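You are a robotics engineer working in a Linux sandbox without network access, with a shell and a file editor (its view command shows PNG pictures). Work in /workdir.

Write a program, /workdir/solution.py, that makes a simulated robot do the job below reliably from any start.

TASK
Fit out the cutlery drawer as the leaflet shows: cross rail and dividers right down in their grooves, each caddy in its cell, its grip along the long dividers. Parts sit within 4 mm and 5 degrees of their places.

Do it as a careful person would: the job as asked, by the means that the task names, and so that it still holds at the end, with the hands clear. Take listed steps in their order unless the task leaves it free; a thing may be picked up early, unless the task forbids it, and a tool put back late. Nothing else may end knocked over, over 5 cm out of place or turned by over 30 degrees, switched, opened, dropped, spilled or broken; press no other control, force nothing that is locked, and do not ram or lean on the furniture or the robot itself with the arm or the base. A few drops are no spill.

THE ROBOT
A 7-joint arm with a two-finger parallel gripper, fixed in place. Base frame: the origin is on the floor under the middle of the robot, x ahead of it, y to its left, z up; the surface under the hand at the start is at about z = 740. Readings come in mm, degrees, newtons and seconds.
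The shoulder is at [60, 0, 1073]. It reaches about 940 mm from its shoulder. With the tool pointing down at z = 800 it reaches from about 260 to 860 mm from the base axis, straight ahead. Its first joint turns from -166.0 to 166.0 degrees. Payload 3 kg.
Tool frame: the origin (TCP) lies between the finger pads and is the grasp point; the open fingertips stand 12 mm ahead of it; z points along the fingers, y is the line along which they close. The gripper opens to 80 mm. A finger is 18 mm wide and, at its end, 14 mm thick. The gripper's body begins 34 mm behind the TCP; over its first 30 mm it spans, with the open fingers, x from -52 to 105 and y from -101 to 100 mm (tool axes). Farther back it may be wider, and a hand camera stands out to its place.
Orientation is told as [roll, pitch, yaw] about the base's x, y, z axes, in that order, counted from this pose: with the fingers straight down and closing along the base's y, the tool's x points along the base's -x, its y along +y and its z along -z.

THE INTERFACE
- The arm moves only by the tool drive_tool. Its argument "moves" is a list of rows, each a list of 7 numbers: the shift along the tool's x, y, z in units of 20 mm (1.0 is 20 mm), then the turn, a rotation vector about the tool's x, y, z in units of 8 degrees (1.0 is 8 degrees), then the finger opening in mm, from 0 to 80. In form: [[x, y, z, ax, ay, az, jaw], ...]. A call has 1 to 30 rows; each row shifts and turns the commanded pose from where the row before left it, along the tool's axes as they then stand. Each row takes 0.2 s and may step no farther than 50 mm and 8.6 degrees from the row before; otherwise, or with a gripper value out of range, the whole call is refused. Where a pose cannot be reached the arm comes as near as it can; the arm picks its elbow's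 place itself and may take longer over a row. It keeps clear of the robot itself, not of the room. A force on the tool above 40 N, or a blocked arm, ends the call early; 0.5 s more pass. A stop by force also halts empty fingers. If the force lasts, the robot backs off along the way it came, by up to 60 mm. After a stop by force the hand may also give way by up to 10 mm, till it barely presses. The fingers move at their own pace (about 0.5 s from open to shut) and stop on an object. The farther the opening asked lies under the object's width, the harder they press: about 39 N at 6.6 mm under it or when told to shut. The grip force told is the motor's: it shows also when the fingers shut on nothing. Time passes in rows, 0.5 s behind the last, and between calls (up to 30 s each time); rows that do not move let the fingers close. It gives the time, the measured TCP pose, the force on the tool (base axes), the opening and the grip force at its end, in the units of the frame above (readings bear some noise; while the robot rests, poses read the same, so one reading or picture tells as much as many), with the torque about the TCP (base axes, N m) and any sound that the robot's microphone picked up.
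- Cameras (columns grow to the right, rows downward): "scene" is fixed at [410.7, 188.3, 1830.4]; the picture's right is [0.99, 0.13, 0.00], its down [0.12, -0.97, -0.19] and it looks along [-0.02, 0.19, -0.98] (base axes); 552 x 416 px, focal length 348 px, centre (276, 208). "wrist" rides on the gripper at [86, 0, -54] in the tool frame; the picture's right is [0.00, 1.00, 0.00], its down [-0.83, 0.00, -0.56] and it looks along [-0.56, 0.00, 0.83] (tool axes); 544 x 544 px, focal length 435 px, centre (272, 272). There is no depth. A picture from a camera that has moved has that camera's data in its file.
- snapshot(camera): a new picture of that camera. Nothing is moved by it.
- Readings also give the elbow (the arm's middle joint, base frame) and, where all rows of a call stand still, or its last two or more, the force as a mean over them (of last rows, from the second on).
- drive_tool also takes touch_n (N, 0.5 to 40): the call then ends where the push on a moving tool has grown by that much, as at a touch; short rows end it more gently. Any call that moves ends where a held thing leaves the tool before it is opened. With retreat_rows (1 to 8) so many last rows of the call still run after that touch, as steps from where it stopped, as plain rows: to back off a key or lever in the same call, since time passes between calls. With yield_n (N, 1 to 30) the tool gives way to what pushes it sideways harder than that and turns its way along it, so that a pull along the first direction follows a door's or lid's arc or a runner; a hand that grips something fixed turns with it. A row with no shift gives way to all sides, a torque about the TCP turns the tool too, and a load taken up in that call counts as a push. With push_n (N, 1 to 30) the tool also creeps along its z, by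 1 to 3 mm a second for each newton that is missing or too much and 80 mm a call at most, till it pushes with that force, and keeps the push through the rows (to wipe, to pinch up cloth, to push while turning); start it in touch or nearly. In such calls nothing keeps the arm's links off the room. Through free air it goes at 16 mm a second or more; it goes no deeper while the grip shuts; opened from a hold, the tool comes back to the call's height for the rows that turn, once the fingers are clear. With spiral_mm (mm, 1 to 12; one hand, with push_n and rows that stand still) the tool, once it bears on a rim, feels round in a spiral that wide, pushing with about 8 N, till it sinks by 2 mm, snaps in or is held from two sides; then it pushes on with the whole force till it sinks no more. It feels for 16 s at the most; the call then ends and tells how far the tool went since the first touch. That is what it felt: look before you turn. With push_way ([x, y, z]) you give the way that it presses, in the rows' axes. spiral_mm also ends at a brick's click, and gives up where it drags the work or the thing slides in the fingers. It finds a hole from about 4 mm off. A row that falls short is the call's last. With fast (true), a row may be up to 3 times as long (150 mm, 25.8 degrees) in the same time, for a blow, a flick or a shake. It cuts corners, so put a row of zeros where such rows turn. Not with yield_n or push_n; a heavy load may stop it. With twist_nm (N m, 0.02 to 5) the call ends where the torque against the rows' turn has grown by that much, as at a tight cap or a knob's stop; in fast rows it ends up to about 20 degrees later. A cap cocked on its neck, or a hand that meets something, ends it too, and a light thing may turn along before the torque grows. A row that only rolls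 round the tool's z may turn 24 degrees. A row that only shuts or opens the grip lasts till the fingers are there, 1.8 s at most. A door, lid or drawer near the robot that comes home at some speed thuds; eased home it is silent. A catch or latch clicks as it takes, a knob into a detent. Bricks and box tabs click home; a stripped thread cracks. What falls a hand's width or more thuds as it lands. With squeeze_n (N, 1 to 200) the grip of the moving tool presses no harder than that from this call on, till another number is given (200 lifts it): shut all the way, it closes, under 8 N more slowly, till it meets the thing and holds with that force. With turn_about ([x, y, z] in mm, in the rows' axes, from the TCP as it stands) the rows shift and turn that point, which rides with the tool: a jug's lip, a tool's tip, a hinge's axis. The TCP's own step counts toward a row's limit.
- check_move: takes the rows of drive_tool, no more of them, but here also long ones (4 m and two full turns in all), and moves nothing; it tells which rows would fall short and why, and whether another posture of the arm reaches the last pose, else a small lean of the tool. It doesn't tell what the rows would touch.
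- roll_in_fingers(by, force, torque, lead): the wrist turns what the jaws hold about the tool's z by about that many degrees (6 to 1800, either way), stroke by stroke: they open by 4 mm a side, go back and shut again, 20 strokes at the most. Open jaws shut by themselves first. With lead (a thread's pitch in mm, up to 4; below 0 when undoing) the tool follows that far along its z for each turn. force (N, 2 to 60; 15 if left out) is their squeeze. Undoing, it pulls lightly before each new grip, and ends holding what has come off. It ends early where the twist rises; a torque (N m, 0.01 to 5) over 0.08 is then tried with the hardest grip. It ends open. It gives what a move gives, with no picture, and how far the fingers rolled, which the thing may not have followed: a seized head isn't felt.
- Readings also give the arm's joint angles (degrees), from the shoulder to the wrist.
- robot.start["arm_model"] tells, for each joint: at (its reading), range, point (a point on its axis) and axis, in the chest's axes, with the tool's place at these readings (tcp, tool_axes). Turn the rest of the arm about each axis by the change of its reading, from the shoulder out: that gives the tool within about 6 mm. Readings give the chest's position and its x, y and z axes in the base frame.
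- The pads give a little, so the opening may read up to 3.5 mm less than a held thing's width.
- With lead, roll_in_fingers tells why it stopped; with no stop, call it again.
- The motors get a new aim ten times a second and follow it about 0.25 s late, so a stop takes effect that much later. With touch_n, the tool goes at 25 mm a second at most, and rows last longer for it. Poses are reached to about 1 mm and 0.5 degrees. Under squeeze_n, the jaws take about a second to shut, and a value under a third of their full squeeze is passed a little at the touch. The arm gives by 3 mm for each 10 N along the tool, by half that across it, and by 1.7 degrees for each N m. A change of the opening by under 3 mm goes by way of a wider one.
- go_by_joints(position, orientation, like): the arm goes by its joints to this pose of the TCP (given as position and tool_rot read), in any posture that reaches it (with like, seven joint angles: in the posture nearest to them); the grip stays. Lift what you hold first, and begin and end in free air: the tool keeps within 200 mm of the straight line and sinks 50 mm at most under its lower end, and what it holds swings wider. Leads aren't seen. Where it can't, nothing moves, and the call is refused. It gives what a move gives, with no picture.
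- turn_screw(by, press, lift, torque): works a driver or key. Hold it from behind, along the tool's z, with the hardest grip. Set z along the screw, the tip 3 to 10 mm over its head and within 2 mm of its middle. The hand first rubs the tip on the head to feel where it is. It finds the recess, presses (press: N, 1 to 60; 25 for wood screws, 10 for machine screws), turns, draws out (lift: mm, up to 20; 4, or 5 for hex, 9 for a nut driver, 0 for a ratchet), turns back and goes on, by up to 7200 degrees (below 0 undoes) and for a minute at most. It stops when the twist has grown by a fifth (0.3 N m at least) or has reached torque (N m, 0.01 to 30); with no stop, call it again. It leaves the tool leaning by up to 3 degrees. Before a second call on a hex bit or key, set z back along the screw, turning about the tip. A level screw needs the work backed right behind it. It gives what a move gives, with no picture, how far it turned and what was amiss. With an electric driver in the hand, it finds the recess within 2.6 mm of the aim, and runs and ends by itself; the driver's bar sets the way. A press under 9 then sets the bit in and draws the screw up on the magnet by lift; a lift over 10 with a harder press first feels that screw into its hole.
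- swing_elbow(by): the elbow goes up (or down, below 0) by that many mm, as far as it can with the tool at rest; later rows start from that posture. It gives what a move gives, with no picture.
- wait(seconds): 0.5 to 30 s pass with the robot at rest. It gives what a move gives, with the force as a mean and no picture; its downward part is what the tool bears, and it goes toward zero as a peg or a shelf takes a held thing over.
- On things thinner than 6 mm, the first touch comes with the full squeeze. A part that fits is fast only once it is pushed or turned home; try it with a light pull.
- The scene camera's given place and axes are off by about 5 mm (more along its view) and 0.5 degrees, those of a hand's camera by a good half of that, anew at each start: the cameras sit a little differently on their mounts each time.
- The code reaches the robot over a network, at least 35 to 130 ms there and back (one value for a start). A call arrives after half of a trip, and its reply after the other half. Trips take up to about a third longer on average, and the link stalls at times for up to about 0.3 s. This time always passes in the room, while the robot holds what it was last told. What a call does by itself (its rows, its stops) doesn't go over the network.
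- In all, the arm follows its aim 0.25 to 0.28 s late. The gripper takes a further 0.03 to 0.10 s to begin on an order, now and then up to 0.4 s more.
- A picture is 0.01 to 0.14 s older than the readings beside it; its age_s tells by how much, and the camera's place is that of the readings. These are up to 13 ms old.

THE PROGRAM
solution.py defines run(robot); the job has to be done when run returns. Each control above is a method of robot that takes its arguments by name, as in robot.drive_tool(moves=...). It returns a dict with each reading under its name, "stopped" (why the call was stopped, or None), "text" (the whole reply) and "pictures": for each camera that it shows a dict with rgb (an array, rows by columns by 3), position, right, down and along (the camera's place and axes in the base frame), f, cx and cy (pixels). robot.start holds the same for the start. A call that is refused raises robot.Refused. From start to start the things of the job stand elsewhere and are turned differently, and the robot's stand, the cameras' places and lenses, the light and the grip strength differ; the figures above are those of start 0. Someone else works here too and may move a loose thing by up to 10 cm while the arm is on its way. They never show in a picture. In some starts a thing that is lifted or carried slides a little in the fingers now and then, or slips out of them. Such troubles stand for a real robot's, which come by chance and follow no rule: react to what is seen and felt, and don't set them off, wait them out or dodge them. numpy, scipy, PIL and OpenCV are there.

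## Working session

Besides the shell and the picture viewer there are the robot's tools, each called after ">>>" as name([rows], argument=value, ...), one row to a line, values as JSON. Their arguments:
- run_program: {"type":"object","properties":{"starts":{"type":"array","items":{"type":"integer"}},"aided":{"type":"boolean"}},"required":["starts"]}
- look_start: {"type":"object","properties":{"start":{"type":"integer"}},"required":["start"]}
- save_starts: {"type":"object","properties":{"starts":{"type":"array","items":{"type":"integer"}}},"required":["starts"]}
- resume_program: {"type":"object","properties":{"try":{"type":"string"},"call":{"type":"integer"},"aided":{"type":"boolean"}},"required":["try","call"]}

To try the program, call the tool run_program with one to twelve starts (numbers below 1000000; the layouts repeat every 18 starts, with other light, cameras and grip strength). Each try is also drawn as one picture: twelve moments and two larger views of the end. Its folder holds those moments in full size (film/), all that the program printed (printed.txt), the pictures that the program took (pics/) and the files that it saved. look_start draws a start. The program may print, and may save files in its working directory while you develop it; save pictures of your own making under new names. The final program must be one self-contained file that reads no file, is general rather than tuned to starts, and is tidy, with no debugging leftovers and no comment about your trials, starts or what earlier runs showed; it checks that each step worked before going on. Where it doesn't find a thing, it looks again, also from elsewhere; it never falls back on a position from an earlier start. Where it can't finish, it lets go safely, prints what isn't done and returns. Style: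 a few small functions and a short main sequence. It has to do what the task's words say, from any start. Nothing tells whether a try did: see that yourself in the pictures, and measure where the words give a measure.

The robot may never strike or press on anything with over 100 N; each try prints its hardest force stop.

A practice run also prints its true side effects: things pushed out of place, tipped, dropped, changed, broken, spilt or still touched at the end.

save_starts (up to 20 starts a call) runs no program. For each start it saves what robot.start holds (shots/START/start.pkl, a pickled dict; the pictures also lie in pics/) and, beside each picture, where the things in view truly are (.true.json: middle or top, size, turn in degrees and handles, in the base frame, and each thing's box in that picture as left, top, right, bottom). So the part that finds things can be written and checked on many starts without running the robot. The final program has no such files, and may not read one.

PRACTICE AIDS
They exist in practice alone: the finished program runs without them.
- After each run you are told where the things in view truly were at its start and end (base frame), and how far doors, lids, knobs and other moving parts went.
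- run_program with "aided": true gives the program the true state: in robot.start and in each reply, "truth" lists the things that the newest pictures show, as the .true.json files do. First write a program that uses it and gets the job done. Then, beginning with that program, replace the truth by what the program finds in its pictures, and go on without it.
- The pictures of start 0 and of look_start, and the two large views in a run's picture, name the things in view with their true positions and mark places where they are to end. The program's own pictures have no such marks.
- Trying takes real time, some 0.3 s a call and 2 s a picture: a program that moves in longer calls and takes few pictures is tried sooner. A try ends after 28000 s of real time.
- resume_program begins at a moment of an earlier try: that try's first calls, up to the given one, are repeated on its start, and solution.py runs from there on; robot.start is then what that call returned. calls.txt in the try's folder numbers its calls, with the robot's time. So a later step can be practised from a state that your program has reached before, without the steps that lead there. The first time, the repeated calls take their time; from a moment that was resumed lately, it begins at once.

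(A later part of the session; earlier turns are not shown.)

```bash
cd /workdir; cat src/e_job.py
```

```text
# ---------------------------------------------------------------- the job

PLAN = [(RAIL, [("wood", pose((0, RAIL_Y, FLOOR)))]),
        (LONG, [("wood", pose((x, 0, FLOOR), 90)) for x in (0, -PITCH, PITCH)]),
        (SHORT, [("wood", pose((x, SHORT_Y, FLOOR))) for x in (-33, 33)]),
        (CADDY, [(colour, pose((x, CELL_Y, FLOOR), 90))
                 for colour, x in (("green", -99), ("white", -33), ("white", 33), ("green", 99))])]


class Job:
    def __init__(self, arm):
        self.arm, self.drawer, self.table = arm, None, TABLE
        self.placed = []        # the parts that are in, in the drawer's frame
        self.loose = []         # the parts seen standing about
        self.held = None        # the part in the fingers, in the hand's frame
        self.lost = None        # the last part handled, where it was last known to be
        self.origin = None      # where the held part stood
        self.bumps = []         # where fingers were stopped by something unseen
        self.dragged = 0        # how often a part has been slid since one was last gripped
        self.chance = np.random.default_rng(0)

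    def contents(self):
        return [Thing(part.shape, self.drawer.T @ part.T) for part in self.placed]

    def things(self):
        return [self.drawer, *self.contents(), *self.loose]

    # ------------------------------------------------------------ the drawer

    def locate_drawer(self, *guesses):
        self.drawer = find_drawer(self.arm, self.placed, guesses)
        self.table = self.drawer.T[2, 3]

    def sight_drawer(self, views):
        """Corrects the drawer's pose by new pictures; seeks it anew if it has been moved."""
        for view in views:
            view.riders += [Thing(self.held.shape, view.hand @ self.held.T)] if self.held else []
        before = self.drawer.T
        quality = fit(views, self.drawer, [2, 2, 0, 0, 0, 1], self.contents(), reaches=(8, 5, 3, 2, 2))
        if quality < 0.6:
            self.locate_drawer(before)

    def view_drawer(self):
        views = [self.arm.look(apply(self.drawer.T, np.array([[0, 15, 40]]))[0], 300, turn, 62) for turn in (45, -30)]
        self.sight_drawer(views)
        self.arm.lift_elbow()
        return views

    def pull_drawer(self, length):
        """Pulls the drawer towards the robot by its near wall, unless a look from over it shows it elsewhere."""
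        arm, before = self.arm, self.drawer.T
        start, touch, end = (facing(self.drawer) @ pose((33, y, RIM - 5), 90) for y in (-105, -125, -125 - length))
        arm.jaw = 4
        arm.go(raised(start, 80))
        self.sight_drawer([arm.snap()])
        if norm(offset(before, self.drawer.T)) < 6:
            if arm.move(start, step=5, touch_n=5):
                arm.move(touch, step=5)
                arm.move(end, step=4)
                arm.move(arm.H @ pose((8, 0, 0)))
            arm.go(raised(arm.H, 80))
            self.locate_drawer(pose((end - touch)[:3, 3]) @ before)

    def draw_near(self):
        """Brings the empty drawer a little nearer if its far places are beyond the arm."""
        for _ in range(6):
            lack = max(norm(((self.drawer.T @ slot)[:3, 3] - SHOULDER)[:2]) - (846 if shape is CADDY else 791)
                       for shape, slots in PLAN for _, slot in slots)
            if lack < 0:
                return
            self.pull_drawer(min(lack + 10, 44))
        raise Hopeless("the drawer is out of reach")

    # ------------------------------------------------------------ finding the next part

    def look_round(self, spot, distance):
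        self.arm.jaw, turn = 80, self.chance.uniform(-25, 25)
        return [self.arm.look(spot, distance, turn + side, slope) for side, slope in ((-50, 65), (10, 85), (70, 65))]

    def survey(self, shape, spot, awry):
        """Notes the parts of one kind that stand around a spot and, of the colours in awry, those that lie there."""
        if awry:
            self.view_drawer()
        spot, self.loose = np.r_[spot[:2], self.table + 35], []
        views, colours = self.look_round(spot, 420), ["green", "white"] if shape is CADDY else ["wood"]
        self.loose = Search(views, shape, colours, spot, self.things()).standing()
        guesses = [self.drawer.T @ T for T in upright_stands(shape) + halfway_stands(shape) + flat_stands(shape)]
        guesses += [self.lost.T] if self.lost else []
        for colour in awry:
            self.loose += Search(views, shape, [colour], spot, self.things()).lying(guesses)
        self.loose.sort(key=lambda part: (part.merit < 0.3, tilt(part.T) < 20, norm(part.middle() - self.drawer.middle())))

    def seen_from_above(self, part, grip):
        """Corrects a standing part's pose by a picture from over its grip; False if it isn't there."""
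        arm, H = self.arm, part.T @ inv(grip)
        arm.jaw = OPENING[part.shape]
        arm.go(raised(H, 100))
        arm.go(H @ pose((0, 0, 75)))
        views = [arm.snap()]
        if part.shape is CADDY:
            wander(views, part, [2, 2, 3, 4, 4, 2], self.things(), blurs=(5, 4, 3, 2, 1.5))
            return fit(views, part, [3, 3, 3, 5, 5, 3], self.things(), reaches=(6, 4, 3, 2)) > 0.5
        levels = [z for z in self.table + np.array([0, BOARD, RIM, PANEL]) if abs(z - part.T[2, 3]) < 4]
        part.T = pose((*part.T[:2, 3], [*levels, part.T[2, 3]][0]), heading(part.T))
        return fit(views, part, [3, 3, 0, 0, 0, 2], self.things(), reaches=(8, 6, 4, 3, 2)) > 0.5

    def seen_from_round(self, part):
        """Corrects any part's pose by close pictures from three sides; False if it isn't there."""
        shape, views = part.shape, self.look_round(part.middle(), 240 + part.shape.radius)
        seen, swing = Thing(shape.whole if tilt(part.T) > 16 else shape, part.T), 90 / shape.high[0]
        wander(views, seen, [2, 2, 2, 3, swing, swing], self.things(), blurs=(3.5, 2.75, 2, 1.5, 1, 1))
        quality = fit(views, seen, [3, 3, 3, 5, 5, 5], self.things(), reaches=(3, 2, 2))
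        if quality < 0.6:
            search = Search(views, shape, [part.colour], part.middle(), self.things())
            for rival in search.standing() + search.lying([]):
                if rival.shape is shape and norm(rival.middle() - part.middle()) < 40 and rival.quality > quality + 0.1:
                    seen, quality = rival, rival.quality
        part.T = seen.T
        return quality > (0.7 if on_end(shape, part.T) else 0.45 if shape is CADDY else 0.5)

    def confirm(self, part, slot):
        grip = self.top_grip(part, slot)
        return self.seen_from_round(part) if grip is None else self.seen_from_above(part, grip)

    def seek(self, shape, slots):
        """The next part of a kind and its slot: the part that was lost, else the one best seen beside the drawer."""
        sides = sorted(apply(self.drawer.T, np.array([[330, 0, 40], [-330, 0, 40]])), key=bearing,
                       reverse=shape in (RAIL, LONG))
        around = apply(self.drawer.T, np.array([[0, 0, 0], [-260, 220, 0], [260, 220, 0], [-560, 50, 0], [560, 50, 0]]))
        colours = sorted({slot.colour for slot in slots})
        looks = [(spot, []) for spot in sides] + [(spot, colours) for spot in (*sides, *around)]
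        for look in [None] + 2 * [self.lost and (self.lost.middle(), [self.lost.colour]), *looks]:
            if look:
                self.survey(shape, *look)
            for part in self.loose[:]:
                free = [slot for slot in slots if part.shape is shape and slot.colour == part.colour]
                if free:
                    self.loose.remove(part)
                    if self.confirm(part, free[0].T):
                        self.lost = part
                        return part, free[0]
        raise Hopeless(f"no {shape.name} is found")

    # ------------------------------------------------------------ gripping

    def has_room(self, H, jaw, part):
        """Whether the hand, opened so far, can get to pose H at a part."""
        before, tips = H @ pose((0, 0, 60)), fingers(H, min(80, jaw), FINGERTIP)
        leaflet = Thing(LEAFLET, facing(self.drawer) @ pose((0, 230, 0), roll=-28))
        return (all(map(reachable, (H, before, raised(H, 105))))
                and min(tip.lowest() for tip in tips) > part.lowest() - 1 and Thing(HAND, H).lowest() > self.table + 10
                and clear(H, [part, *self.things()]) and clear(before, [leaflet, *self.things()])
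                and not any(tip.touches(thing) for tip in tips for thing in self.things() + self.bumps))

    def homes(self, shape, slot, grip, slack=0):
        """The hand poses that would put a part so gripped in its slot, the best first."""
        ends = [self.drawer.T @ slot @ turn @ inv(grip) for turn in [np.eye(4), HALF_TURN][:1 if shape is LONG else 2]]
        ends = [H for H in ends if reachable(H, slack) and reachable(raised(H, 130), slack)
                and clear(raised(H, slack / 2), [self.drawer, *self.contents()])]
        return sorted(ends, key=lambda H: abs(twist(H) + 25) - 400 * (shape is CADDY) * (H[:3, 0] @ self.drawer.T[:3, 1]))

    def top_grip(self, part, slot):
        """The best grip that takes a standing part straight to its slot, if there is one."""
        if part.shape is SHORT and tilt(part.T) > 90:
            part.T = part.T @ UPSIDE_DOWN
        if tilt(part.T) > 16 or part.shape is not CADDY and (tilt(part.T) > 7 or abs(part.T[2, 0]) * part.shape.radius > 3):
            return None
        options = [(cost + abs(twist(part.T @ inv(grip)) + 25) / 200, grip) for cost, grip in top_grips(part.shape)]
        for _, grip in sorted(options, key=lambda option: option[0]):
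            H = part.T @ inv(grip)
            if self.has_room(H, 20, part) and Thing(HAND, H).lowest() > self.table + 28 and self.homes(part.shape, slot, grip):
                return grip
        return None

    def grasp(self, part, grip, width):
        """Shuts the fingers on a part and checks that it is between them."""
        self.arm.set_jaw(0)
        if abs(self.arm.width - width + 0.3) > 2 + width / 25:
            self.arm.set_jaw(min(80, self.arm.width + 14))
            raise Trouble(f"the fingers missed the {part.shape.name}")
        self.held, self.bumps, self.dragged = Thing(part.shape, grip, part.colour), [], 0

    def pick(self, part, grip):
        """Grips a standing part from above and lifts it. Returns its marks in the hand."""
        arm, shape, H = self.arm, part.shape, part.T @ inv(grip)
        arm.jaw = OPENING[shape]
        arm.go(H @ pose((0, 0, 75)))
        arm.go(H @ pose((0, 0, 25)), exact=True)
        if not arm.move(H, touch_n=6):
            raise Trouble("the hand met something")
        self.grasp(part, motion(offset(arm.H, H) * [1, 0, 1, 0, 1, 0]) @ grip, 4 if shape is CADDY else 8)
        view = arm.snap()
        if shape is not CADDY:
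            part.T = view.hand @ self.held.T
            fit([view], part, [0, 1, 0, 0, 0, 0], reaches=(10, 6, 4))
            self.held.T = inv(view.hand) @ part.T
        self.origin = None if over_drawer(self.drawer, part.middle(), 0) else arm.H @ self.held.T
        arm.go(raised(arm.H, np.clip(self.table + PANEL + 30 - part.lowest(), 30, 105)), step=25)
        return marks(view, shape, self.held.T)

    # ------------------------------------------------------------ standing a part up anew

    def route(self, H):
        """The way down to a hand pose. A hand that is to lean far is turned high over the drawer."""
        if tilt(H) < 30:
            return [raised(H, 105)]
        middle = self.drawer.T[:3, 3]
        for radius in np.linspace(min(620, norm((middle - SHOULDER)[:2])), 500, 4):
            hub = (pose(SHOULDER, bearing(middle)) @ pose((radius, 0, 60)))[:3, 3]
            turned = pose(hub - H[:3, 3]) @ H
            if reachable(turned, slack=-15):
                break
        above = [raised(H, dz) for dz in (260, 180) if reachable(raised(H, dz))] + [raised(H, 105)]
        return [pose(hub, twist(turned) + bearing(hub) + 45), turned, above[0]]

    def free_grips(self, part):
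        """The handiest of the grips on a part that the hand has ample room for or, failing those, just enough."""
        grips = sorted(any_grips(part), key=lambda grip: grip[0] + self.chance.uniform(0, 12))
        for gap in (14, 6):
            free = list(itertools.islice((grip for grip in grips if self.has_room(grip[1], grip[3] + gap, part)), 250))
            if free:
                return free
        return []

    def turn_for(self, shape, grips, stands):
        """How a part can be taken and set down on one of the stands: the hand's pose, the grip, its width, the stand."""
        stands = [T for T in (self.drawer.T @ stand for stand in stands) if not any(map(Thing(shape, T).touches, self.loose))]
        options = [(cost + tilt(T @ inv(grip)), H, grip, width, T) for cost, H, grip, width in grips for T in stands
                   if tilt(T @ inv(grip)) < 100 and (abs(inv(grip)[0, 3]) < 45 or not on_end(shape, T))]
        checks = 0
        for _, H, grip, width, T in sorted(options, key=lambda option: option[0]):
            if checks < 60 and self.has_room(T @ inv(grip), width + 14, Thing(shape, T)):
                checks += 1
                if all(self.arm.can_follow([*self.route(A @ pose((0, 0, 60))), A]) for A in (T @ inv(grip), H)):
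                    return H, grip, width, T
        return None

    def next_turn(self, part):
        """A turn that stands a part upright or, failing that, leaves it where further turns can."""
        shape, grips, upright = part.shape, self.free_grips(part), upright_stands(part.shape)
        halfway = (self.turn_for(shape, grips, [stand]) for stand in halfway_stands(shape))
        halfway = (turn for turn in halfway if turn and self.turn_for(shape, self.free_grips(Thing(shape, turn[-1])), upright))
        return self.turn_for(shape, grips, upright) or next(halfway, None) or self.turn_for(shape, grips, flat_stands(shape))

    def restand(self, part):
        """Takes a part that is awry or far off, and stands it on the drawer."""
        turn = self.next_turn(part)
        if not turn:
            return self.drag(part)
        H, grip, width, T = turn
        self.arm.jaw, self.origin = width + (14 if self.has_room(H, width + 14, part) else 6), None
        for A in (*self.route(H @ pose((0, 0, 60))), H @ pose((0, 0, 60)), H @ pose((0, 0, 25))):
            self.arm.go(A)
        flat = part.shape is not CADDY and abs(part.T[2, 1]) > 0.9 and width > 40
        touched = not self.arm.move(H @ pose((0, 0, -5 * flat)), step=2.5, touch_n=5)
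        short = offset(H, self.arm.H)[2]
        if touched and short > 4:
            self.bumps += fingers(self.arm.H, self.arm.jaw, BUMP)
        self.grasp(part, pose((0, 0, -min(short, 0))) @ grip, width)
        for A in self.route(H)[::-1]:
            self.arm.go(A, step=25)
        if on_end(part.shape, T) and width > 40:
            self.held.T = held_flat(self.arm.snap(), part.shape, self.held.T)
        self.set_down(T)

    def can_drag(self, part, shift):
        """Whether a part can slide so far, staying on the table and sparing the boards and the leaflet."""
        core = apply(part.T, part.shape.centre + 0.7 * (part.shape.whole.points - part.shape.centre))
        swept = np.vstack([core + share * shift for share in (0.3, 0.6, 1)])
        before, after = apply(inv(facing(self.drawer)), part.middle() + np.outer([0, 1], shift))
        among_boards = part.lowest() < self.table + 5 and abs(before[1]) < 170
        return (min(-175, before[1] - 1) < after[1] < max(215 - part.shape.radius, before[1] + 1)
                and abs(after[0]) < max(400, abs(before[0]) + 1) and not (among_boards and abs(after - before)[0] > 21)
                and not any(thing.shape.contains(apply(inv(thing.T), swept)).any() for thing in self.things() + self.bumps))

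    def drags(self, part):
        """Ways to slide a part, with the spots to press on: first those after which it has a grip."""
        frame = facing(self.drawer)
        spots = list(presses(part, heading(frame)))
        ways = self.chance.permutation(range(0, 360, 45)) if part.shape.radius < 50 else (-90, -100, -80, 90)
        shifts = [length * (frame @ pose(yaw=way))[:3, 0] for way in ways for length in (70, 110, 40, 150, 20)]
        shifts = [shift for shift in shifts if self.can_drag(part, shift)]
        outwards = 20 * np.sign((inv(frame) @ part.T)[0, 3]) * frame[:3, 0]
        ease_off = [(outwards, sorted(spots, key=lambda H: H[:3, 3] @ frame[:3, 1]))] * bool(self.can_drag(part, outwards))
        yield from ease_off * (self.dragged % 2)
        yield from ((shift, spots) for shift in shifts if self.free_grips(Thing(part.shape, pose(shift) @ part.T)))
        yield from [(shift, spots) for shift in shifts] + ease_off

    def drag(self, part):
        """Slides a part that has no grip where it lies to a freer place, with the shut fingertips pressed on it."""
        arm = self.arm
        for shift, spots in self.drags(part):
            for spare, H in itertools.product((4, 0), spots):
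                if all(self.has_room(pose(share * shift - [0, 0, spare]) @ H, 0, part) for share in (0, 0.5, 1)):
                    arm.jaw, self.loose, self.dragged = 0, [], self.dragged + 1
                    arm.go(raised(H, 105))
                    arm.go(raised(H, 20), step=25)
                    arm.move(raised(H, -10), step=2, touch_n=4)
                    arm.move(pose(shift) @ arm.H, step=5, push_n=5, touch_n=15)
                    arm.go(raised(arm.H, 105), step=20)
                    return
        if not over_drawer(self.drawer, part.middle(), 0):
            self.lost = None
        raise Trouble(f"the {part.shape.name} is out of reach")

    def set_down(self, T, early=35):
        """Sets the held part down at pose T, where it may touch that many mm early, and draws the hand back."""
        arm, shape = self.arm, self.held.shape
        to_wall = on_end(shape, T) * np.sign((inv(self.drawer.T) @ T)[0, 3]) * self.drawer.T[:3, 0]
        H = pose(-10 * to_wall) @ T @ inv(self.held.T)
        for A in self.route(H):
            arm.go(A, step=25)
        arm.go(raised(H, 75 if on_end(shape, T) else 30), exact=True, step=25)
        borne = not arm.move(raised(H, -35), step=2, touch_n=5)
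        if not borne or arm.H[2, 3] > H[2, 3] + early:
            raise Trouble(f"the {shape.name} can't be set down")
        if on_end(shape, T):
            H = raised(H, arm.H[2, 3] - H[2, 3] + 4)
            arm.go(H, exact=True)
            arm.move(pose(11 * to_wall) @ H, step=0.7, touch_n=1.5)
            arm.move(raised(arm.H, -8), step=1, touch_n=4)
        self.lost, self.held = Thing(shape, T, self.held.colour), None
        self.loose = [self.lost]
        arm.set_jaw(min(80, arm.width + 10))
        arm.go(arm.H @ pose((0, 0, 60)), step=15)
        for A in self.route(arm.H)[::-1]:
            arm.go(A)

    # ------------------------------------------------------------ putting a part in

    def exact_slot(self, shape, slot):
        """A slot's pose in the drawer, given the play of the parts that it is made of."""
        if shape is LONG:
            return pose((self.placed[0].T[:3, 3] - [0, RAIL_Y, FLOOR]) * [0.5, 0.5, 0]) @ slot
        if shape is SHORT:
            grooves = [(part.T @ pose((SHORT_Y, 0, 0)))[:3, 3] for part in self.placed if part.shape is LONG]
            left, right = sorted((at for at in grooves if abs(at[0] - slot[0, 3]) < 40), key=lambda at: at[0])
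            return pose((*(left + right)[:2] / 2, FLOOR), np.degrees(np.arctan2(*(right - left)[1::-1])))
        return slot

    def home(self, slot):
        """The hand pose that puts the held part in a slot."""
        homes = self.homes(self.held.shape, slot, self.held.T, slack=6)
        if not homes:
            raise Trouble(f"the {self.held.shape.name} can't be put in as it is held")
        return homes[0]

    def put(self, slot, seen):
        """Carries the held part to its slot, checks that it hasn't slid in the fingers, and seats it."""
        arm, held, shape = self.arm, self.held, self.held.shape
        H = self.home(slot)
        arm.go(raised(pose(self.drawer.T[:3, :3] @ (-slot[:3, 3] * [0.5, 1, 0])) @ H, 130), step=35)
        views = [arm.snap()]
        arm.go(raised(H, 85))
        views.append(arm.snap())
        now = marks(views[-1], shape, held.T)
        shifts = [abs(now.get(point, 99) - miss) for point, miss in seen.items()]
        if arm.width < 2:
            raise Trouble(f"the {shape.name} slipped out")
        if shape is CADDY:
            held.T = in_hand(views[-1], shape, held.T)
        elif shifts and np.median(shifts) > 3 and norm(offset(held.T, in_hand(views[-1], shape, held.T))[:3]) > 3:
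            raise Trouble(f"the {shape.name} slid in the fingers")
        self.sight_drawer(views)
        Seating(arm, shape, self.home(self.exact_slot(shape, slot)) @ held.T, held.T).run()
        self.lost, self.held = Thing(shape, self.drawer.T @ slot, held.colour), None
        arm.set_jaw(min(16, OPENING[shape]))
        arm.go(raised(arm.H, 90), step=20)

    def inspect(self, shape, slot):
        """Checks by eye that a part sits in its slot, and notes where the parts in the drawer now are."""
        self.arm.jaw = 80
        self.placed.append(Thing(shape, slot))
        views = self.view_drawer()
        things = self.contents()
        for part, thing in zip(self.placed, things):
            fit(views, thing, [1, 0.5, 0, 0, 0, 0.3], [self.drawer, *(other for other in things if other is not thing)])
            part.T = inv(self.drawer.T) @ thing.T
        quality = fit(views, things[-1], [1, 0.5, 2, 0.3, 1, 0.3], [self.drawer, *things[:-1]])
        miss = offset(self.drawer.T @ slot, things[-1].T)
        if quality < 0.45 or norm(miss[:3]) > 3.5 or norm(miss[3:]) > 3:
            self.placed.pop()
            raise Trouble(f"the {shape.name} doesn't sit right")
        self.lost = None

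    def free_hand(self):
        """After a step has failed: draws the hand back and sets down what it still holds."""
        arm, self.loose = self.arm, []
        if self.held and arm.width < 2:
            self.lost, self.held = Thing(self.held.shape, arm.H @ self.held.T, self.held.colour), None
        if not self.held:
            arm.move(arm.H @ pose((0, 0, 30)), step=15)
        if arm.cramped:
            arm.unwind()
        for H in filter(reachable, self.route(arm.H)[::-1]):
            arm.move(H, step=20)
        if self.held:
            self.put_back()

    def put_back(self):
        """Stands the held part where it came from, or else on the drawer as suits its grip."""
        arm, held, shape, origin, self.origin = self.arm, self.held, self.held.shape, self.origin, None
        if arm.width < 10:
            held.T = in_hand(arm.snap(), shape, held.T)
        if origin is not None and reachable(origin @ inv(held.T), slack=6):
            return self.set_down(origin, early=11)
        self.view_drawer()
        stands = upright_stands(shape) + flat_stands(shape) + halfway_stands(shape)
        stands += [T @ UPSIDE_DOWN for T in upright_stands(shape) if shape in (RAIL, LONG)]
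        hands = sorted((self.drawer.T @ stand @ inv(held.T) for stand in stands),
                       key=lambda H: tilt(H) + abs(twist(H)) / 9 + self.chance.uniform(0, 20))
        free = (H @ held.T for H in hands if tilt(H) < 75 and self.has_room(H, arm.width + 10, Thing(shape, H @ held.T)))
        self.set_down(next(free, self.lost.T))

    def put_in_one(self, shape, slots):
        """Puts one part of a kind in and returns its slot, trying anew where a step fails."""
        trouble = None
        for _ in range(30):
            try:
                if trouble:
                    self.free_hand()
                trouble = None
                part, slot = self.seek(shape, slots)
                grip = self.top_grip(part, slot.T)
                if grip is None:
                    self.restand(part)
                    continue
                self.put(slot.T, self.pick(part, grip))
                self.inspect(shape, slot.T)
                return slot
            except Trouble as error:
                trouble = error
        raise Hopeless(trouble or f"a {shape.name} won't stand")

    def fill(self, shape, slots):
        slots = [Thing(shape, T, colour) for colour, T in slots]
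        while slots:
            slots.remove(self.put_in_one(shape, slots))

    def give_up(self, reason):
        """Lowers what is still held until it is borne, lets go, lifts the hand clear and tells what is left."""
        arm = self.arm
        if self.held and arm.width > 2:
            arm.move(raised(arm.H, self.table + 15 - arm.H[2, 3]), step=5, touch_n=5)
            arm.set_jaw(min(80, arm.width + 10))
        arm.move(raised(arm.H, 120), step=20)
        left = [shape.name for shape, slots in PLAN for _ in slots][len(self.placed):]
        print(f"Not done, because {reason}. Still to be put in: {', '.join(left)}.")


def run(robot):
    job = Job(Arm(robot))
    try:
        job.locate_drawer()
        job.draw_near()
        for shape, slots in PLAN:
            job.fill(shape, slots)
    except (Trouble, Hopeless, robot.Refused) as trouble:
        job.give_up(trouble)
```

>>> run_program(starts=[95,96,97,98,99,100,101,102,103,104,105,106])

```text
start 95: the program ran to its end; ended at 805 s after 531 calls; force stops 0; side effects: none; picture: runs/048_start95/film.png
truly, at the start (base frame, mm): cutlery drawer box middle [383.0, 489.0, 782.0], turned -42.0 degrees; notched cross rail middle [200.0, 644.0, 774.0], turned 44.0 degrees; long divider middle [95.0, 751.0, 774.0], turned 44.0 degrees; long divider middle [130.0, 715.0, 774.0], turned 44.0 degrees; long divider middle [165.0, 680.0, 774.0], turned 44.0 degrees; short divider middle [488.0, 212.0, 774.0], turned 45.0 degrees; short divider middle [544.0, 156.0, 774.0], turned 45.0 degrees; green caddy middle [549.0, 327.0, 775.0], turned -146.0 degrees; white caddy middle [653.0, 195.0, 775.0], turned -73.0 degrees; white caddy middle [656.0, 450.0, 771.0], turned -90.0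 degrees; green caddy middle [744.0, 290.0, 775.0], turned 93.0 degrees; cutlery drawer parts board middle [590.0, 258.0, 752.0], turned -45.0 degrees
truly, at the end (base frame, mm): cutlery drawer box middle [383.0, 490.0, 782.0], turned -42.0 degrees; notched cross rail middle [445.0, 559.0, 773.0], turned 138.0 degrees; long divider middle [449.0, 465.0, 773.0], turned 48.0 degrees; long divider middle [352.0, 553.0, 773.0], turned 48.0 degrees; long divider middle [401.0, 509.0, 773.0], turned 48.0 degrees; short divider middle [349.0, 501.0, 773.0], turned 138.0 degrees; short divider middle [398.0, 457.0, 773.0], turned 138.0 degrees; green caddy middle [395.0, 651.0, 774.0], turned 138.0 degrees; white caddy middle [494.0, 564.0, 774.0], turned -42.0 degrees; white caddy middle [445.0, 608.0, 774.0], turned -42.0 degrees; green caddy middle [543.0, 519.0, 774.0], turned 138.0 degrees; cutlery drawer leaflet middle [653.0, 667.0, 873.0], turned -45.0 degrees; cutlery drawer parts board middle [147.0, 698.0, 752.0], turned -46.0 degrees; cutlery drawer parts board middle [590.0, 259.0, 752.0], turned -45.0 degrees
truly, parts that move: brown spares box tuck flap turns from 90 (shut) to 0 (open) degrees: -0 at the start, -0 to -0 on the way, -0 at the end

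start 96: the program ran to its end; ended at 813 s after 525 calls; force stops 0; side effects: none; picture: runs/048_start96/film.png
truly, at the start (base frame, mm): cutlery drawer box middle [260.0, 443.0, 782.0], turned -44.0 degrees; notched cross rail middle [136.0, 651.0, 774.0], turned 49.0 degrees; long divider middle [23.0, 750.0, 774.0], turned 49.0 degrees; long divider middle [61.0, 717.0, 774.0], turned 49.0 degrees; long divider middle [98.0, 684.0, 774.0], turned 49.0 degrees; short divider middle [405.0, 125.0, 774.0], turned 52.0 degrees; short divider middle [468.0, 76.0, 774.0], turned 52.0 degrees; green caddy middle [478.0, 188.0, 775.0], turned 91.0 degrees; white caddy middle [600.0, 236.0, 775.0], turned -65.0 degrees; white caddy middle [497.0, 348.0, 775.0], turned -161.0 degrees; green caddy middle [645.0, 337.0, 766.0], turned -100.0 degrees; cutlery drawer parts board middle [501.0, 183.0, 752.0], turned -38.0 degrees
truly, at the end (base frame, mm): cutlery drawer box middle [261.0, 443.0, 782.0], turned -44.0 degrees; notched cross rail middle [326.0, 510.0, 773.0], turned 136.0 degrees; long divider middle [326.0, 415.0, 773.0], turned 46.0 degrees; long divider middle [232.0, 507.0, 773.0], turned 46.0 degrees; long divider middle [278.0, 462.0, 773.0], turned 46.0 degrees; short divider middle [227.0, 456.0, 773.0], turned 136.0 degrees; short divider middle [274.0, 410.0, 773.0], turned 136.0 degrees; green caddy middle [279.0, 603.0, 774.0], turned 136.0 degrees; white caddy middle [375.0, 512.0, 774.0], turned -44.0 degrees; white caddy middle [328.0, 559.0, 774.0], turned 136.0 degrees; green caddy middle [422.0, 466.0, 774.0], turned -44.0 degrees; cutlery drawer parts board middle [79.0, 701.0, 752.0], turned -41.0 degrees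; cutlery drawer leaflet middle [464.0, 749.0, 873.0], turned -51.0 degrees; cutlery drawer parts board middle [501.0, 184.0, 752.0], turned -38.0 degrees
truly, parts that move: brown spares box tuck flap turns from 90 (shut) to 0 (open) degrees: -0 at the start, -0 to -0 on the way, -0 at the end; brown spares box left lid wing turns from 90 (shut) to 0 (open) degrees: 0 at the start, 0 to 0 on the way, 0 at the end; brown spares box lid turns from 90 (shut) to 0 (open) degrees: -0 at the start, -0 to -0 on the way, -0 at the end

start 97: the program ran to its end; ended at 894 s after 549 calls; force stops 0; side effects: none; picture: runs/048_start97/film.png
truly, at the start (base frame, mm): cutlery drawer box middle [436.0, 625.0, 782.0], turned -45.0 degrees; notched cross rail middle [240.0, 758.0, 774.0], turned 52.0 degrees; long divider middle [122.0, 851.0, 774.0], turned 52.0 degrees; long divider middle [162.0, 820.0, 774.0], turned 52.0 degrees; long divider middle [201.0, 789.0, 774.0], turned 52.0 degrees; short divider middle [510.0, 311.0, 774.0], turned 43.0 degrees; short divider middle [564.0, 252.0, 774.0], turned 43.0 degrees; green caddy middle [587.0, 370.0, 775.0], turned 112.0 degrees; white caddy middle [659.0, 281.0, 775.0], turned -132.0 degrees; white caddy middle [622.0, 511.0, 775.0], turned 146.0 degrees; green caddy middle [716.0, 338.0, 775.0], turned 120.0 degrees; cutlery drawer parts board middle [181.0, 805.0, 752.0], turned -38.0 degrees
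truly, at the end (base frame, mm): cutlery drawer box middle [409.0, 595.0, 782.0], turned -46.0 degrees; notched cross rail middle [476.0, 659.0, 773.0], turned 134.0 degrees; long divider middle [473.0, 565.0, 773.0], turned 44.0 degrees; long divider middle [381.0, 660.0, 773.0], turned 44.0 degrees; long divider middle [427.0, 613.0, 773.0], turned 44.0 degrees; short divider middle [376.0, 609.0, 773.0], turned 134.0 degrees; short divider middle [421.0, 561.0, 773.0], turned 133.0 degrees; green caddy middle [433.0, 756.0, 774.0], turned -47.0 degrees; white caddy middle [524.0, 659.0, 774.0], turned -46.0 degrees; white caddy middle [479.0, 707.0, 774.0], turned 134.0 degrees; green caddy middle [569.0, 611.0, 774.0], turned -46.0 degrees; cutlery drawer parts board middle [181.0, 805.0, 752.0], turned -38.0 degrees; cutlery drawer parts board middle [614.0, 353.0, 752.0], turned -47.0 degrees; cutlery drawer leaflet middle [624.0, 906.0, 873.0], turned -45.0 degrees

start 98: the program ran to its end; ended at 1270 s after 746 calls; force stops 0; side effects: none; picture: runs/048_start98/film.png
truly, at the start (base frame, mm): cutlery drawer box middle [378.0, 419.0, 782.0], turned -44.0 degrees; notched cross rail middle [225.0, 597.0, 774.0], turned 44.0 degrees; long divider middle [120.0, 705.0, 774.0], turned 44.0 degrees; long divider middle [155.0, 669.0, 774.0], turned 44.0 degrees; long divider middle [190.0, 633.0, 774.0], turned 44.0 degrees; short divider middle [488.0, 141.0, 774.0], turned 45.0 degrees; short divider middle [544.0, 85.0, 774.0], turned 45.0 degrees; green caddy middle [477.0, 204.0, 775.0], turned 151.0 degrees; white caddy middle [636.0, 108.0, 775.0], turned -111.0 degrees; white caddy middle [643.0, 328.0, 775.0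], turned 11.0 degrees; green caddy middle [726.0, 182.0, 775.0], turned 158.0 degrees; cutlery drawer leaflet middle [623.0, 620.0, 873.0], turned -46.0 degrees; cutlery drawer parts board middle [173.0, 651.0, 752.0], turned -46.0 degrees
truly, at the end (base frame, mm): cutlery drawer box middle [379.0, 419.0, 782.0], turned -44.0 degrees; notched cross rail middle [444.0, 486.0, 773.0], turned 136.0 degrees; long divider middle [444.0, 391.0, 773.0], turned 46.0 degrees; long divider middle [349.0, 483.0, 773.0], turned 45.0 degrees; long divider middle [396.0, 437.0, 773.0], turned 46.0 degrees; short divider middle [344.0, 432.0, 773.0], turned 135.0 degrees; short divider middle [392.0, 386.0, 773.0], turned 136.0 degrees; green caddy middle [398.0, 581.0, 774.0], turned 135.0 degrees; white caddy middle [492.0, 489.0, 774.0], turned -45.0 degrees; white caddy middle [446.0, 535.0, 774.0], turned -45.0 degrees; green caddy middle [539.0, 442.0, 774.0], turned 135.0 degrees; cutlery drawer leaflet middle [623.0, 620.0, 873.0], turned -46.0 degrees; cutlery drawer parts board middle [172.0, 652.0, 752.0], turned -46.0 degrees; cutlery drawer parts board middle [596.0, 182.0, 752.0], turned -43.0 degrees
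truly, parts that move: brown spares box left lid wing turns from 90 (shut) to 0 (open) degrees: 0 at the start, 0 to 0 on the way, 0 at the end; brown spares box tuck flap turns from 90 (shut) to 0 (open) degrees: -0 at the start, -0 to -0 on the way, -0 at the end

start 99: the program ran to its end; ended at 880 s after 569 calls; force stops 0; side effects: none; picture: runs/048_start99/film.png
truly, at the start (base frame, mm): cutlery drawer box middle [272.0, 514.0, 782.0], turned -40.0 degrees; notched cross rail middle [107.0, 682.0, 774.0], turned 46.0 degrees; long divider middle [-1.0, 786.0, 774.0], turned 46.0 degrees; long divider middle [35.0, 751.0, 774.0], turned 46.0 degrees; long divider middle [71.0, 716.0, 774.0], turned 46.0 degrees; short divider middle [420.0, 216.0, 774.0], turned 51.0 degrees; short divider middle [483.0, 166.0, 774.0], turned 51.0 degrees; green caddy middle [447.0, 318.0, 775.0], turned -119.0 degrees; white caddy middle [595.0, 171.0, 775.0], turned -75.0 degrees; white caddy middle [539.0, 378.0, 775.0], turned -39.0 degrees; green caddy middle [687.0, 300.0, 775.0], turned 162.0 degrees; cutlery drawer parts board middle [53.0, 734.0, 752.0], turned -44.0 degrees
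truly, at the end (base frame, mm): cutlery drawer box middle [272.0, 514.0, 782.0], turned -40.0 degrees; notched cross rail middle [331.0, 586.0, 773.0], turned 140.0 degrees; long divider middle [338.0, 492.0, 773.0], turned 50.0 degrees; long divider middle [237.0, 575.0, 773.0], turned 50.0 degrees; long divider middle [288.0, 533.0, 773.0], turned 50.0 degrees; short divider middle [237.0, 524.0, 773.0], turned 140.0 degrees; short divider middle [288.0, 482.0, 773.0], turned 140.0 degrees; green caddy middle [277.0, 675.0, 774.0], turned -40.0 degrees; white caddy middle [329.0, 635.0, 774.0], turned -40.0 degrees; white caddy middle [378.0, 592.0, 774.0], turned -40.0 degrees; green caddy middle [429.0, 549.0, 774.0], turned 141.0 degrees; cutlery drawer parts board middle [50.0, 737.0, 752.0], turned -44.0 degrees; cutlery drawer leaflet middle [487.0, 805.0, 873.0], turned -37.0 degrees; cutlery drawer parts board middle [517.0, 273.0, 752.0], turned -39.0 degrees
truly, parts that move: brown spares box left lid wing turns from 90 (shut) to 0 (open) degrees: 0 at the start, 0 to 0 on the way, 0 at the end; brown spares box tuck flap turns from 90 (shut) to 0 (open) degrees: -0 at the start, -0 to -0 on the way, -0 at the end; brown spares box left back ear turns from 90 (shut) to 0 (open) degrees: 0 at the start, 0 to 0 on the way, 0 at the end; brown spares box lid turns from 90 (shut) to 0 (open) degrees: -0 at the start, -0 to -0 on the way, -0 at the end

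start 100: the program ran to its end; ended at 819 s after 518 calls; force stops 0; side effects: none; picture: runs/048_start100/film.png
truly, at the start (base frame, mm): cutlery drawer box middle [347.0, 510.0, 782.0], turned 139.0 degrees; notched cross rail middle [185.0, 700.0, 774.0], turned 48.0 degrees; long divider middle [73.0, 800.0, 774.0], turned 48.0 degrees; long divider middle [110.0, 767.0, 774.0], turned 48.0 degrees; long divider middle [147.0, 733.0, 774.0], turned 48.0 degrees; short divider middle [453.0, 247.0, 774.0], turned 45.0 degrees; short divider middle [509.0, 191.0, 774.0], turned 45.0 degrees; green caddy middle [520.0, 329.0, 775.0], turned -45.0 degrees; white caddy middle [585.0, 151.0, 775.0], turned -83.0 degrees; white caddy middle [587.0, 396.0, 775.0], turned -45.0 degrees; green caddy middle [677.0, 297.0, 775.0], turned -90.0 degrees
truly, at the end (base frame, mm): cutlery drawer box middle [347.0, 510.0, 782.0], turned 139.0 degrees; notched cross rail middle [286.0, 439.0, 773.0], turned 139.0 degrees; long divider middle [280.0, 534.0, 773.0], turned -131.0 degrees; long divider middle [380.0, 448.0, 773.0], turned -131.0 degrees; long divider middle [330.0, 490.0, 773.0], turned -131.0 degrees; short divider middle [381.0, 499.0, 773.0], turned 140.0 degrees; short divider middle [331.0, 542.0, 773.0], turned 139.0 degrees; green caddy middle [337.0, 347.0, 774.0], turned 139.0 degrees; white caddy middle [238.0, 433.0, 774.0], turned 139.0 degrees; white caddy middle [288.0, 390.0, 774.0], turned 139.0 degrees; green caddy middle [188.0, 477.0, 774.0], turned 140.0 degrees; cutlery drawer parts board middle [555.0, 293.0, 752.0], turned -45.0 degrees; cutlery drawer parts board middle [129.0, 750.0, 752.0], turned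 -42.0 degrees; cutlery drawer leaflet middle [560.0, 747.0, 873.0], turned -42.0 degrees
truly, parts that move: brown spares box tuck flap turns from 90 (shut) to 0 (open) degrees: -0 at the start, -0 to -0 on the way, -0 at the end

start 101: the program ran to its end; ended at 806 s after 527 calls; force stops 0; side effects: none; picture: runs/048_start101/film.png
truly, at the start (base frame, mm): cutlery drawer box middle [360.0, 540.0, 782.0], turned -43.0 degrees; notched cross rail middle [197.0, 710.0, 774.0], turned 43.0 degrees; long divider middle [95.0, 819.0, 774.0], turned 43.0 degrees; long divider middle [129.0, 783.0, 774.0], turned 43.0 degrees; long divider middle [163.0, 746.0, 774.0], turned 43.0 degrees; short divider middle [460.0, 227.0, 774.0], turned 52.0 degrees; short divider middle [522.0, 177.0, 774.0], turned 52.0 degrees; green caddy middle [481.0, 317.0, 775.0], turned -14.0 degrees; white caddy middle [568.0, 235.0, 775.0], turned -130.0 degrees; white caddy middle [552.0, 433.0, 775.0], turned -82.0 degrees; green caddy middle [678.0, 356.0, 775.0], turned 168.0 degrees; cutlery drawer parts board middle [556.0, 284.0, 752.0], turned -38.0 degrees
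truly, at the end (base frame, mm): cutlery drawer box middle [360.0, 541.0, 782.0], turned -43.0 degrees; notched cross rail middle [423.0, 610.0, 773.0], turned 137.0 degrees; long divider middle [426.0, 515.0, 773.0], turned 47.0 degrees; long divider middle [328.0, 604.0, 773.0], turned 47.0 degrees; long divider middle [377.0, 560.0, 773.0], turned 47.0 degrees; short divider middle [326.0, 552.0, 773.0], turned 137.0 degrees; short divider middle [375.0, 508.0, 773.0], turned 138.0 degrees; green caddy middle [375.0, 703.0, 774.0], turned -43.0 degrees; white caddy middle [471.0, 613.0, 774.0], turned -42.0 degrees; white caddy middle [422.0, 659.0, 774.0], turned -42.0 degrees; green caddy middle [520.0, 569.0, 774.0], turned 138.0 degrees; cutlery drawer parts board middle [146.0, 764.0, 752.0], turned -47.0 degrees; cutlery drawer leaflet middle [646.0, 750.0, 873.0], turned -56.0 degrees; cutlery drawer parts board middle [556.0, 284.0, 752.0], turned -39.0 degrees

start 102: the program ran to its end; ended at 803 s after 527 calls; force stops 0; side effects: none; picture: runs/048_start102/film.png
truly, at the start (base frame, mm): cutlery drawer box middle [388.0, 425.0, 782.0], turned -46.0 degrees; notched cross rail middle [210.0, 564.0, 774.0], turned 46.0 degrees; long divider middle [103.0, 669.0, 774.0], turned 46.0 degrees; long divider middle [138.0, 634.0, 774.0], turned 46.0 degrees; long divider middle [174.0, 599.0, 774.0], turned 46.0 degrees; short divider middle [478.0, 138.0, 774.0], turned 45.0 degrees; short divider middle [534.0, 82.0, 774.0], turned 45.0 degrees; green caddy middle [541.0, 200.0, 775.0], turned -7.0 degrees; white caddy middle [610.0, 123.0, 775.0], turned -158.0 degrees; white caddy middle [651.0, 357.0, 771.0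], turned 61.0 degrees; green caddy middle [752.0, 235.0, 774.0], turned 161.0 degrees; cutlery drawer parts board middle [156.0, 617.0, 752.0], turned -44.0 degrees
truly, at the end (base frame, mm): cutlery drawer box middle [388.0, 425.0, 782.0], turned -46.0 degrees; notched cross rail middle [455.0, 489.0, 773.0], turned 134.0 degrees; long divider middle [452.0, 395.0, 773.0], turned 44.0 degrees; long divider middle [360.0, 490.0, 773.0], turned 44.0 degrees; long divider middle [406.0, 442.0, 773.0], turned 44.0 degrees; short divider middle [355.0, 438.0, 773.0], turned 135.0 degrees; short divider middle [400.0, 391.0, 773.0], turned 133.0 degrees; green caddy middle [413.0, 585.0, 774.0], turned -46.0 degrees; white caddy middle [503.0, 492.0, 774.0], turned 135.0 degrees; white caddy middle [459.0, 538.0, 774.0], turned 134.0 degrees; green caddy middle [549.0, 442.0, 774.0], turned 134.0 degrees; cutlery drawer parts board middle [156.0, 617.0, 752.0], turned -44.0 degrees; cutlery drawer leaflet middle [647.0, 628.0, 873.0], turned -45.0 degrees; cutlery drawer parts board middle [581.0, 184.0, 752.0], turned -45.0 degrees
truly, parts that move: brown spares box left lid wing turns from 90 (shut) to 0 (open) degrees: 0 at the start, 0 to 0 on the way, 0 at the end; brown spares box tuck flap turns from 90 (shut) to 0 (open) degrees: -0 at the start, -0 to -0 on the way, -0 at the end; brown spares box lid turns from 90 (shut) to 0 (open) degrees: -0 at the start, -0 to -0 on the way, -0 at the end

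start 103: the program ran to its end; ended at 883 s after 580 calls; force stops 0; side effects: none; picture: runs/048_start103/film.png
truly, at the start (base frame, mm): cutlery drawer box middle [283.0, 452.0, 782.0], turned -45.0 degrees; notched cross rail middle [133.0, 607.0, 774.0], turned 45.0 degrees; long divider middle [27.0, 713.0, 774.0], turned 45.0 degrees; long divider middle [62.0, 678.0, 774.0], turned 45.0 degrees; long divider middle [98.0, 643.0, 774.0], turned 45.0 degrees; short divider middle [375.0, 168.0, 774.0], turned 39.0 degrees; short divider middle [425.0, 106.0, 774.0], turned 39.0 degrees; green caddy middle [447.0, 254.0, 775.0], turned -66.0 degrees; white caddy middle [512.0, 186.0, 775.0], turned 141.0 degrees; white caddy middle [509.0, 357.0, 775.0], turned -15.0 degrees; green caddy middle [676.0, 420.0, 766.0], turned 151.0 degrees; cutlery drawer parts board middle [80.0, 660.0, 752.0], turned -45.0 degrees
truly, at the end (base frame, mm): cutlery drawer box middle [283.0, 453.0, 782.0], turned -45.0 degrees; notched cross rail middle [349.0, 519.0, 773.0], turned 135.0 degrees; long divider middle [347.0, 424.0, 773.0], turned 45.0 degrees; long divider middle [254.0, 518.0, 773.0], turned 45.0 degrees; long divider middle [301.0, 471.0, 773.0], turned 45.0 degrees; short divider middle [249.0, 466.0, 773.0], turned 135.0 degrees; short divider middle [295.0, 419.0, 773.0], turned 134.0 degrees; green caddy middle [303.0, 614.0, 774.0], turned -45.0 degrees; white caddy middle [396.0, 521.0, 774.0], turned 135.0 degrees; white caddy middle [350.0, 568.0, 774.0], turned -45.0 degrees; green caddy middle [444.0, 474.0, 774.0], turned 135.0 degrees; cutlery drawer parts board middle [81.0, 660.0, 752.0], turned -45.0 degrees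; cutlery drawer parts board middle [482.0, 202.0, 752.0], turned -51.0 degrees; cutlery drawer leaflet middle [547.0, 710.0, 873.0], turned -43.0 degrees

start 104: the program ran to its end; ended at 1033 s after 628 calls; force stops 0; side effects: none; picture: runs/048_start104/film.png
truly, at the start (base frame, mm): cutlery drawer box middle [463.0, 495.0, 782.0], turned -46.0 degrees; notched cross rail middle [309.0, 678.0, 774.0], turned 50.0 degrees; long divider middle [195.0, 776.0, 774.0], turned 50.0 degrees; long divider middle [233.0, 743.0, 774.0], turned 50.0 degrees; long divider middle [271.0, 711.0, 774.0], turned 50.0 degrees; short divider middle [541.0, 206.0, 774.0], turned 42.0 degrees; short divider middle [594.0, 146.0, 774.0], turned 42.0 degrees; green caddy middle [578.0, 293.0, 775.0], turned -93.0 degrees; white caddy middle [724.0, 129.0, 773.0], turned 180.0 degrees; white caddy middle [653.0, 378.0, 775.0], turned -107.0 degrees; green caddy middle [840.0, 401.0, 766.0], turned 48.0 degrees; cutlery drawer parts board middle [646.0, 245.0, 752.0], turned -48.0 degrees; cutlery drawer parts board middle [252.0, 727.0, 752.0], turned -40.0 degrees
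truly, at the end (base frame, mm): cutlery drawer box middle [464.0, 495.0, 782.0], turned -46.0 degrees; notched cross rail middle [530.0, 560.0, 773.0], turned 134.0 degrees; long divider middle [527.0, 465.0, 773.0], turned 44.0 degrees; long divider middle [435.0, 560.0, 773.0], turned 44.0 degrees; long divider middle [481.0, 513.0, 773.0], turned 44.0 degrees; short divider middle [430.0, 509.0, 773.0], turned 134.0 degrees; short divider middle [475.0, 461.0, 773.0], turned 134.0 degrees; green caddy middle [486.0, 655.0, 774.0], turned -46.0 degrees; white caddy middle [580.0, 561.0, 774.0], turned 134.0 degrees; white caddy middle [534.0, 609.0, 774.0], turned -46.0 degrees; green caddy middle [625.0, 513.0, 774.0], turned -46.0 degrees; cutlery drawer parts board middle [252.0, 727.0, 752.0], turned -40.0 degrees; cutlery drawer leaflet middle [736.0, 687.0, 873.0], turned -33.0 degrees; cutlery drawer parts board middle [646.0, 246.0, 752.0], turned -49.0 degrees
truly, parts that move: brown spares box left lid wing turns from 90 (shut) to 0 (open) degrees: 0 at the start, 0 to 0 on the way, 0 at the end; brown spares box tuck flap turns from 90 (shut) to 0 (open) degrees: -0 at the start, -0 to -0 on the way, -0 at the end; brown spares box lid turns from 90 (shut) to 0 (open) degrees: -0 at the start, -0 to -0 on the way, -0 at the end

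start 105: the program ran to its end; ended at 870 s after 544 calls; force stops 0; side effects: none; picture: runs/048_start105/film.png
truly, at the start (base frame, mm): cutlery drawer box middle [368.0, 400.0, 782.0], turned -44.0 degrees; notched cross rail middle [174.0, 526.0, 774.0], turned 48.0 degrees; long divider middle [63.0, 626.0, 774.0], turned 48.0 degrees; long divider middle [100.0, 593.0, 774.0], turned 48.0 degrees; long divider middle [137.0, 559.0, 774.0], turned 48.0 degrees; short divider middle [470.0, 78.0, 774.0], turned 53.0 degrees; short divider middle [534.0, 30.0, 774.0], turned 53.0 degrees; green caddy middle [545.0, 164.0, 775.0], turned -113.0 degrees; white caddy middle [601.0, 98.0, 775.0], turned 35.0 degrees; white caddy middle [614.0, 312.0, 772.0], turned -96.0 degrees; green caddy middle [716.0, 139.0, 775.0], turned -56.0 degrees; cutlery drawer parts board middle [566.0, 137.0, 752.0], turned -37.0 degrees
truly, at the end (base frame, mm): cutlery drawer box middle [368.0, 400.0, 782.0], turned -44.0 degrees; notched cross rail middle [433.0, 467.0, 773.0], turned 136.0 degrees; long divider middle [433.0, 372.0, 773.0], turned 46.0 degrees; long divider middle [338.0, 464.0, 773.0], turned 46.0 degrees; long divider middle [386.0, 418.0, 773.0], turned 46.0 degrees; short divider middle [334.0, 413.0, 773.0], turned 136.0 degrees; short divider middle [381.0, 366.0, 773.0], turned 136.0 degrees; green caddy middle [387.0, 560.0, 774.0], turned -44.0 degrees; white caddy middle [481.0, 469.0, 774.0], turned 136.0 degrees; white caddy middle [434.0, 515.0, 774.0], turned -44.0 degrees; green caddy middle [528.0, 423.0, 774.0], turned -44.0 degrees; cutlery drawer leaflet middle [613.0, 584.0, 873.0], turned -43.0 degrees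; cutlery drawer parts board middle [121.0, 574.0, 752.0], turned -42.0 degrees; cutlery drawer parts board middle [566.0, 137.0, 752.0], turned -37.0 degrees
truly, parts that move: brown spares box left lid wing turns from 90 (shut) to 0 (open) degrees: 0 at the start, 0 to 0 on the way, 0 at the end; brown spares box tuck flap turns from 90 (shut) to 0 (open) degrees: -0 at the start, -0 to -0 on the way, -0 at the end; brown spares box lid turns from 90 (shut) to 0 (open) degrees: -0 at the start, -0 to -0 on the way, -0 at the end

start 106: the program ran to its end; ended at 838 s after 529 calls; force stops 0; side effects: none; picture: runs/048_start106/film.png
truly, at the start (base frame, mm): cutlery drawer box middle [418.0, 519.0, 782.0], turned -40.0 degrees; notched cross rail middle [271.0, 709.0, 774.0], turned 43.0 degrees; long divider middle [170.0, 820.0, 774.0], turned 43.0 degrees; long divider middle [203.0, 783.0, 774.0], turned 43.0 degrees; long divider middle [237.0, 746.0, 774.0], turned 43.0 degrees; short divider middle [532.0, 234.0, 774.0], turned 46.0 degrees; short divider middle [589.0, 178.0, 774.0], turned 46.0 degrees; green caddy middle [598.0, 316.0, 775.0], turned -44.0 degrees; white caddy middle [666.0, 178.0, 775.0], turned -75.0 degrees; white caddy middle [659.0, 404.0, 775.0], turned 14.0 degrees; green caddy middle [711.0, 271.0, 775.0], turned -60.0 degrees; cutlery drawer parts board middle [220.0, 765.0, 752.0], turned -47.0 degrees
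truly, at the end (base frame, mm): cutlery drawer box middle [418.0, 519.0, 782.0], turned -40.0 degrees; notched cross rail middle [479.0, 590.0, 773.0], turned 140.0 degrees; long divider middle [484.0, 496.0, 773.0], turned 50.0 degrees; long divider middle [384.0, 582.0, 773.0], turned 50.0 degrees; long divider middle [435.0, 539.0, 773.0], turned 50.0 degrees; short divider middle [384.0, 530.0, 773.0], turned 140.0 degrees; short divider middle [433.0, 487.0, 773.0], turned 139.0 degrees; green caddy middle [426.0, 682.0, 774.0], turned -40.0 degrees; white caddy middle [528.0, 597.0, 774.0], turned -40.0 degrees; white caddy middle [476.0, 639.0, 774.0], turned -40.0 degrees; green caddy middle [577.0, 554.0, 774.0], turned -40.0 degrees; cutlery drawer parts board middle [220.0, 765.0, 752.0], turned -47.0 degrees; cutlery drawer parts board middle [634.0, 281.0, 752.0], turned -44.0 degrees; cutlery drawer leaflet middle [716.0, 762.0, 873.0], turned -50.0 degrees
```

```bash
cd /workdir; cat dev/check.py; ls runs/048_start98; cat runs/048_start*/printed.txt
```

```text
# usage: check.py RUNPREFIX  (aided logs)   or   check.py < pasted "truly, at the end" lines
import sys,re,glob,pickle,numpy as np
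SLOTS={'rail':[(0,68,33,0)],'long':[(x,0,33,90) for x in (-66,0,66)],'short':[(x,-40,33,0) for x in (-33,33)],'green':[(x,103,34,0) for x in (-99,99)],'white':[(x,103,34,0) for x in (-33,33)]}
def check(name,things):
    d=[t for t in things if 'drawer box' in t[0]][0]; a=np.radians(d[2]); R=np.array([[np.cos(a),np.sin(a)],[-np.sin(a),np.cos(a)]])
    n=0; wp=wa=0
    for key,slots in SLOTS.items():
        for x,y,z,yaw in slots:
            c=[(np.linalg.norm(np.r_[R@(np.array(t[1][:2])-d[1][:2])+[0,-25],t[1][2]-740]-[x,y,z]),abs((t[2]-d[2]-yaw+90)%180-90)) for t in things if key in t[0]]
            p,an=min(c,default=(999,0)); n+=p<=4 and an<=5; wp,wa=max(wp,p),max(wa,an)
    print(name,n,'of 10; worst %.1f mm, %.0f deg'%(wp,wa))
if len(sys.argv)>1:
    for r in sorted(glob.glob(f'runs/{sys.argv[1]}*/log.pkl')):
        L=pickle.load(open(r,'rb')); check(r.split('/')[1],[(t['name'],t['centre'],t['yaw']) for l in L[-2:] for t in l[4]])
else:
    for l in sys.stdin:
        T=[(m[1],[float(v) for v in m[2].split(',')],float(m[3])) for m in re.finditer(r'([a-z ]+) middle \[(.*?)\], turned (\S+) degrees',l)]
        if T: check(l[:8],T)
calls.txt
film
film.png
pics
printed.txt
solution.py
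```

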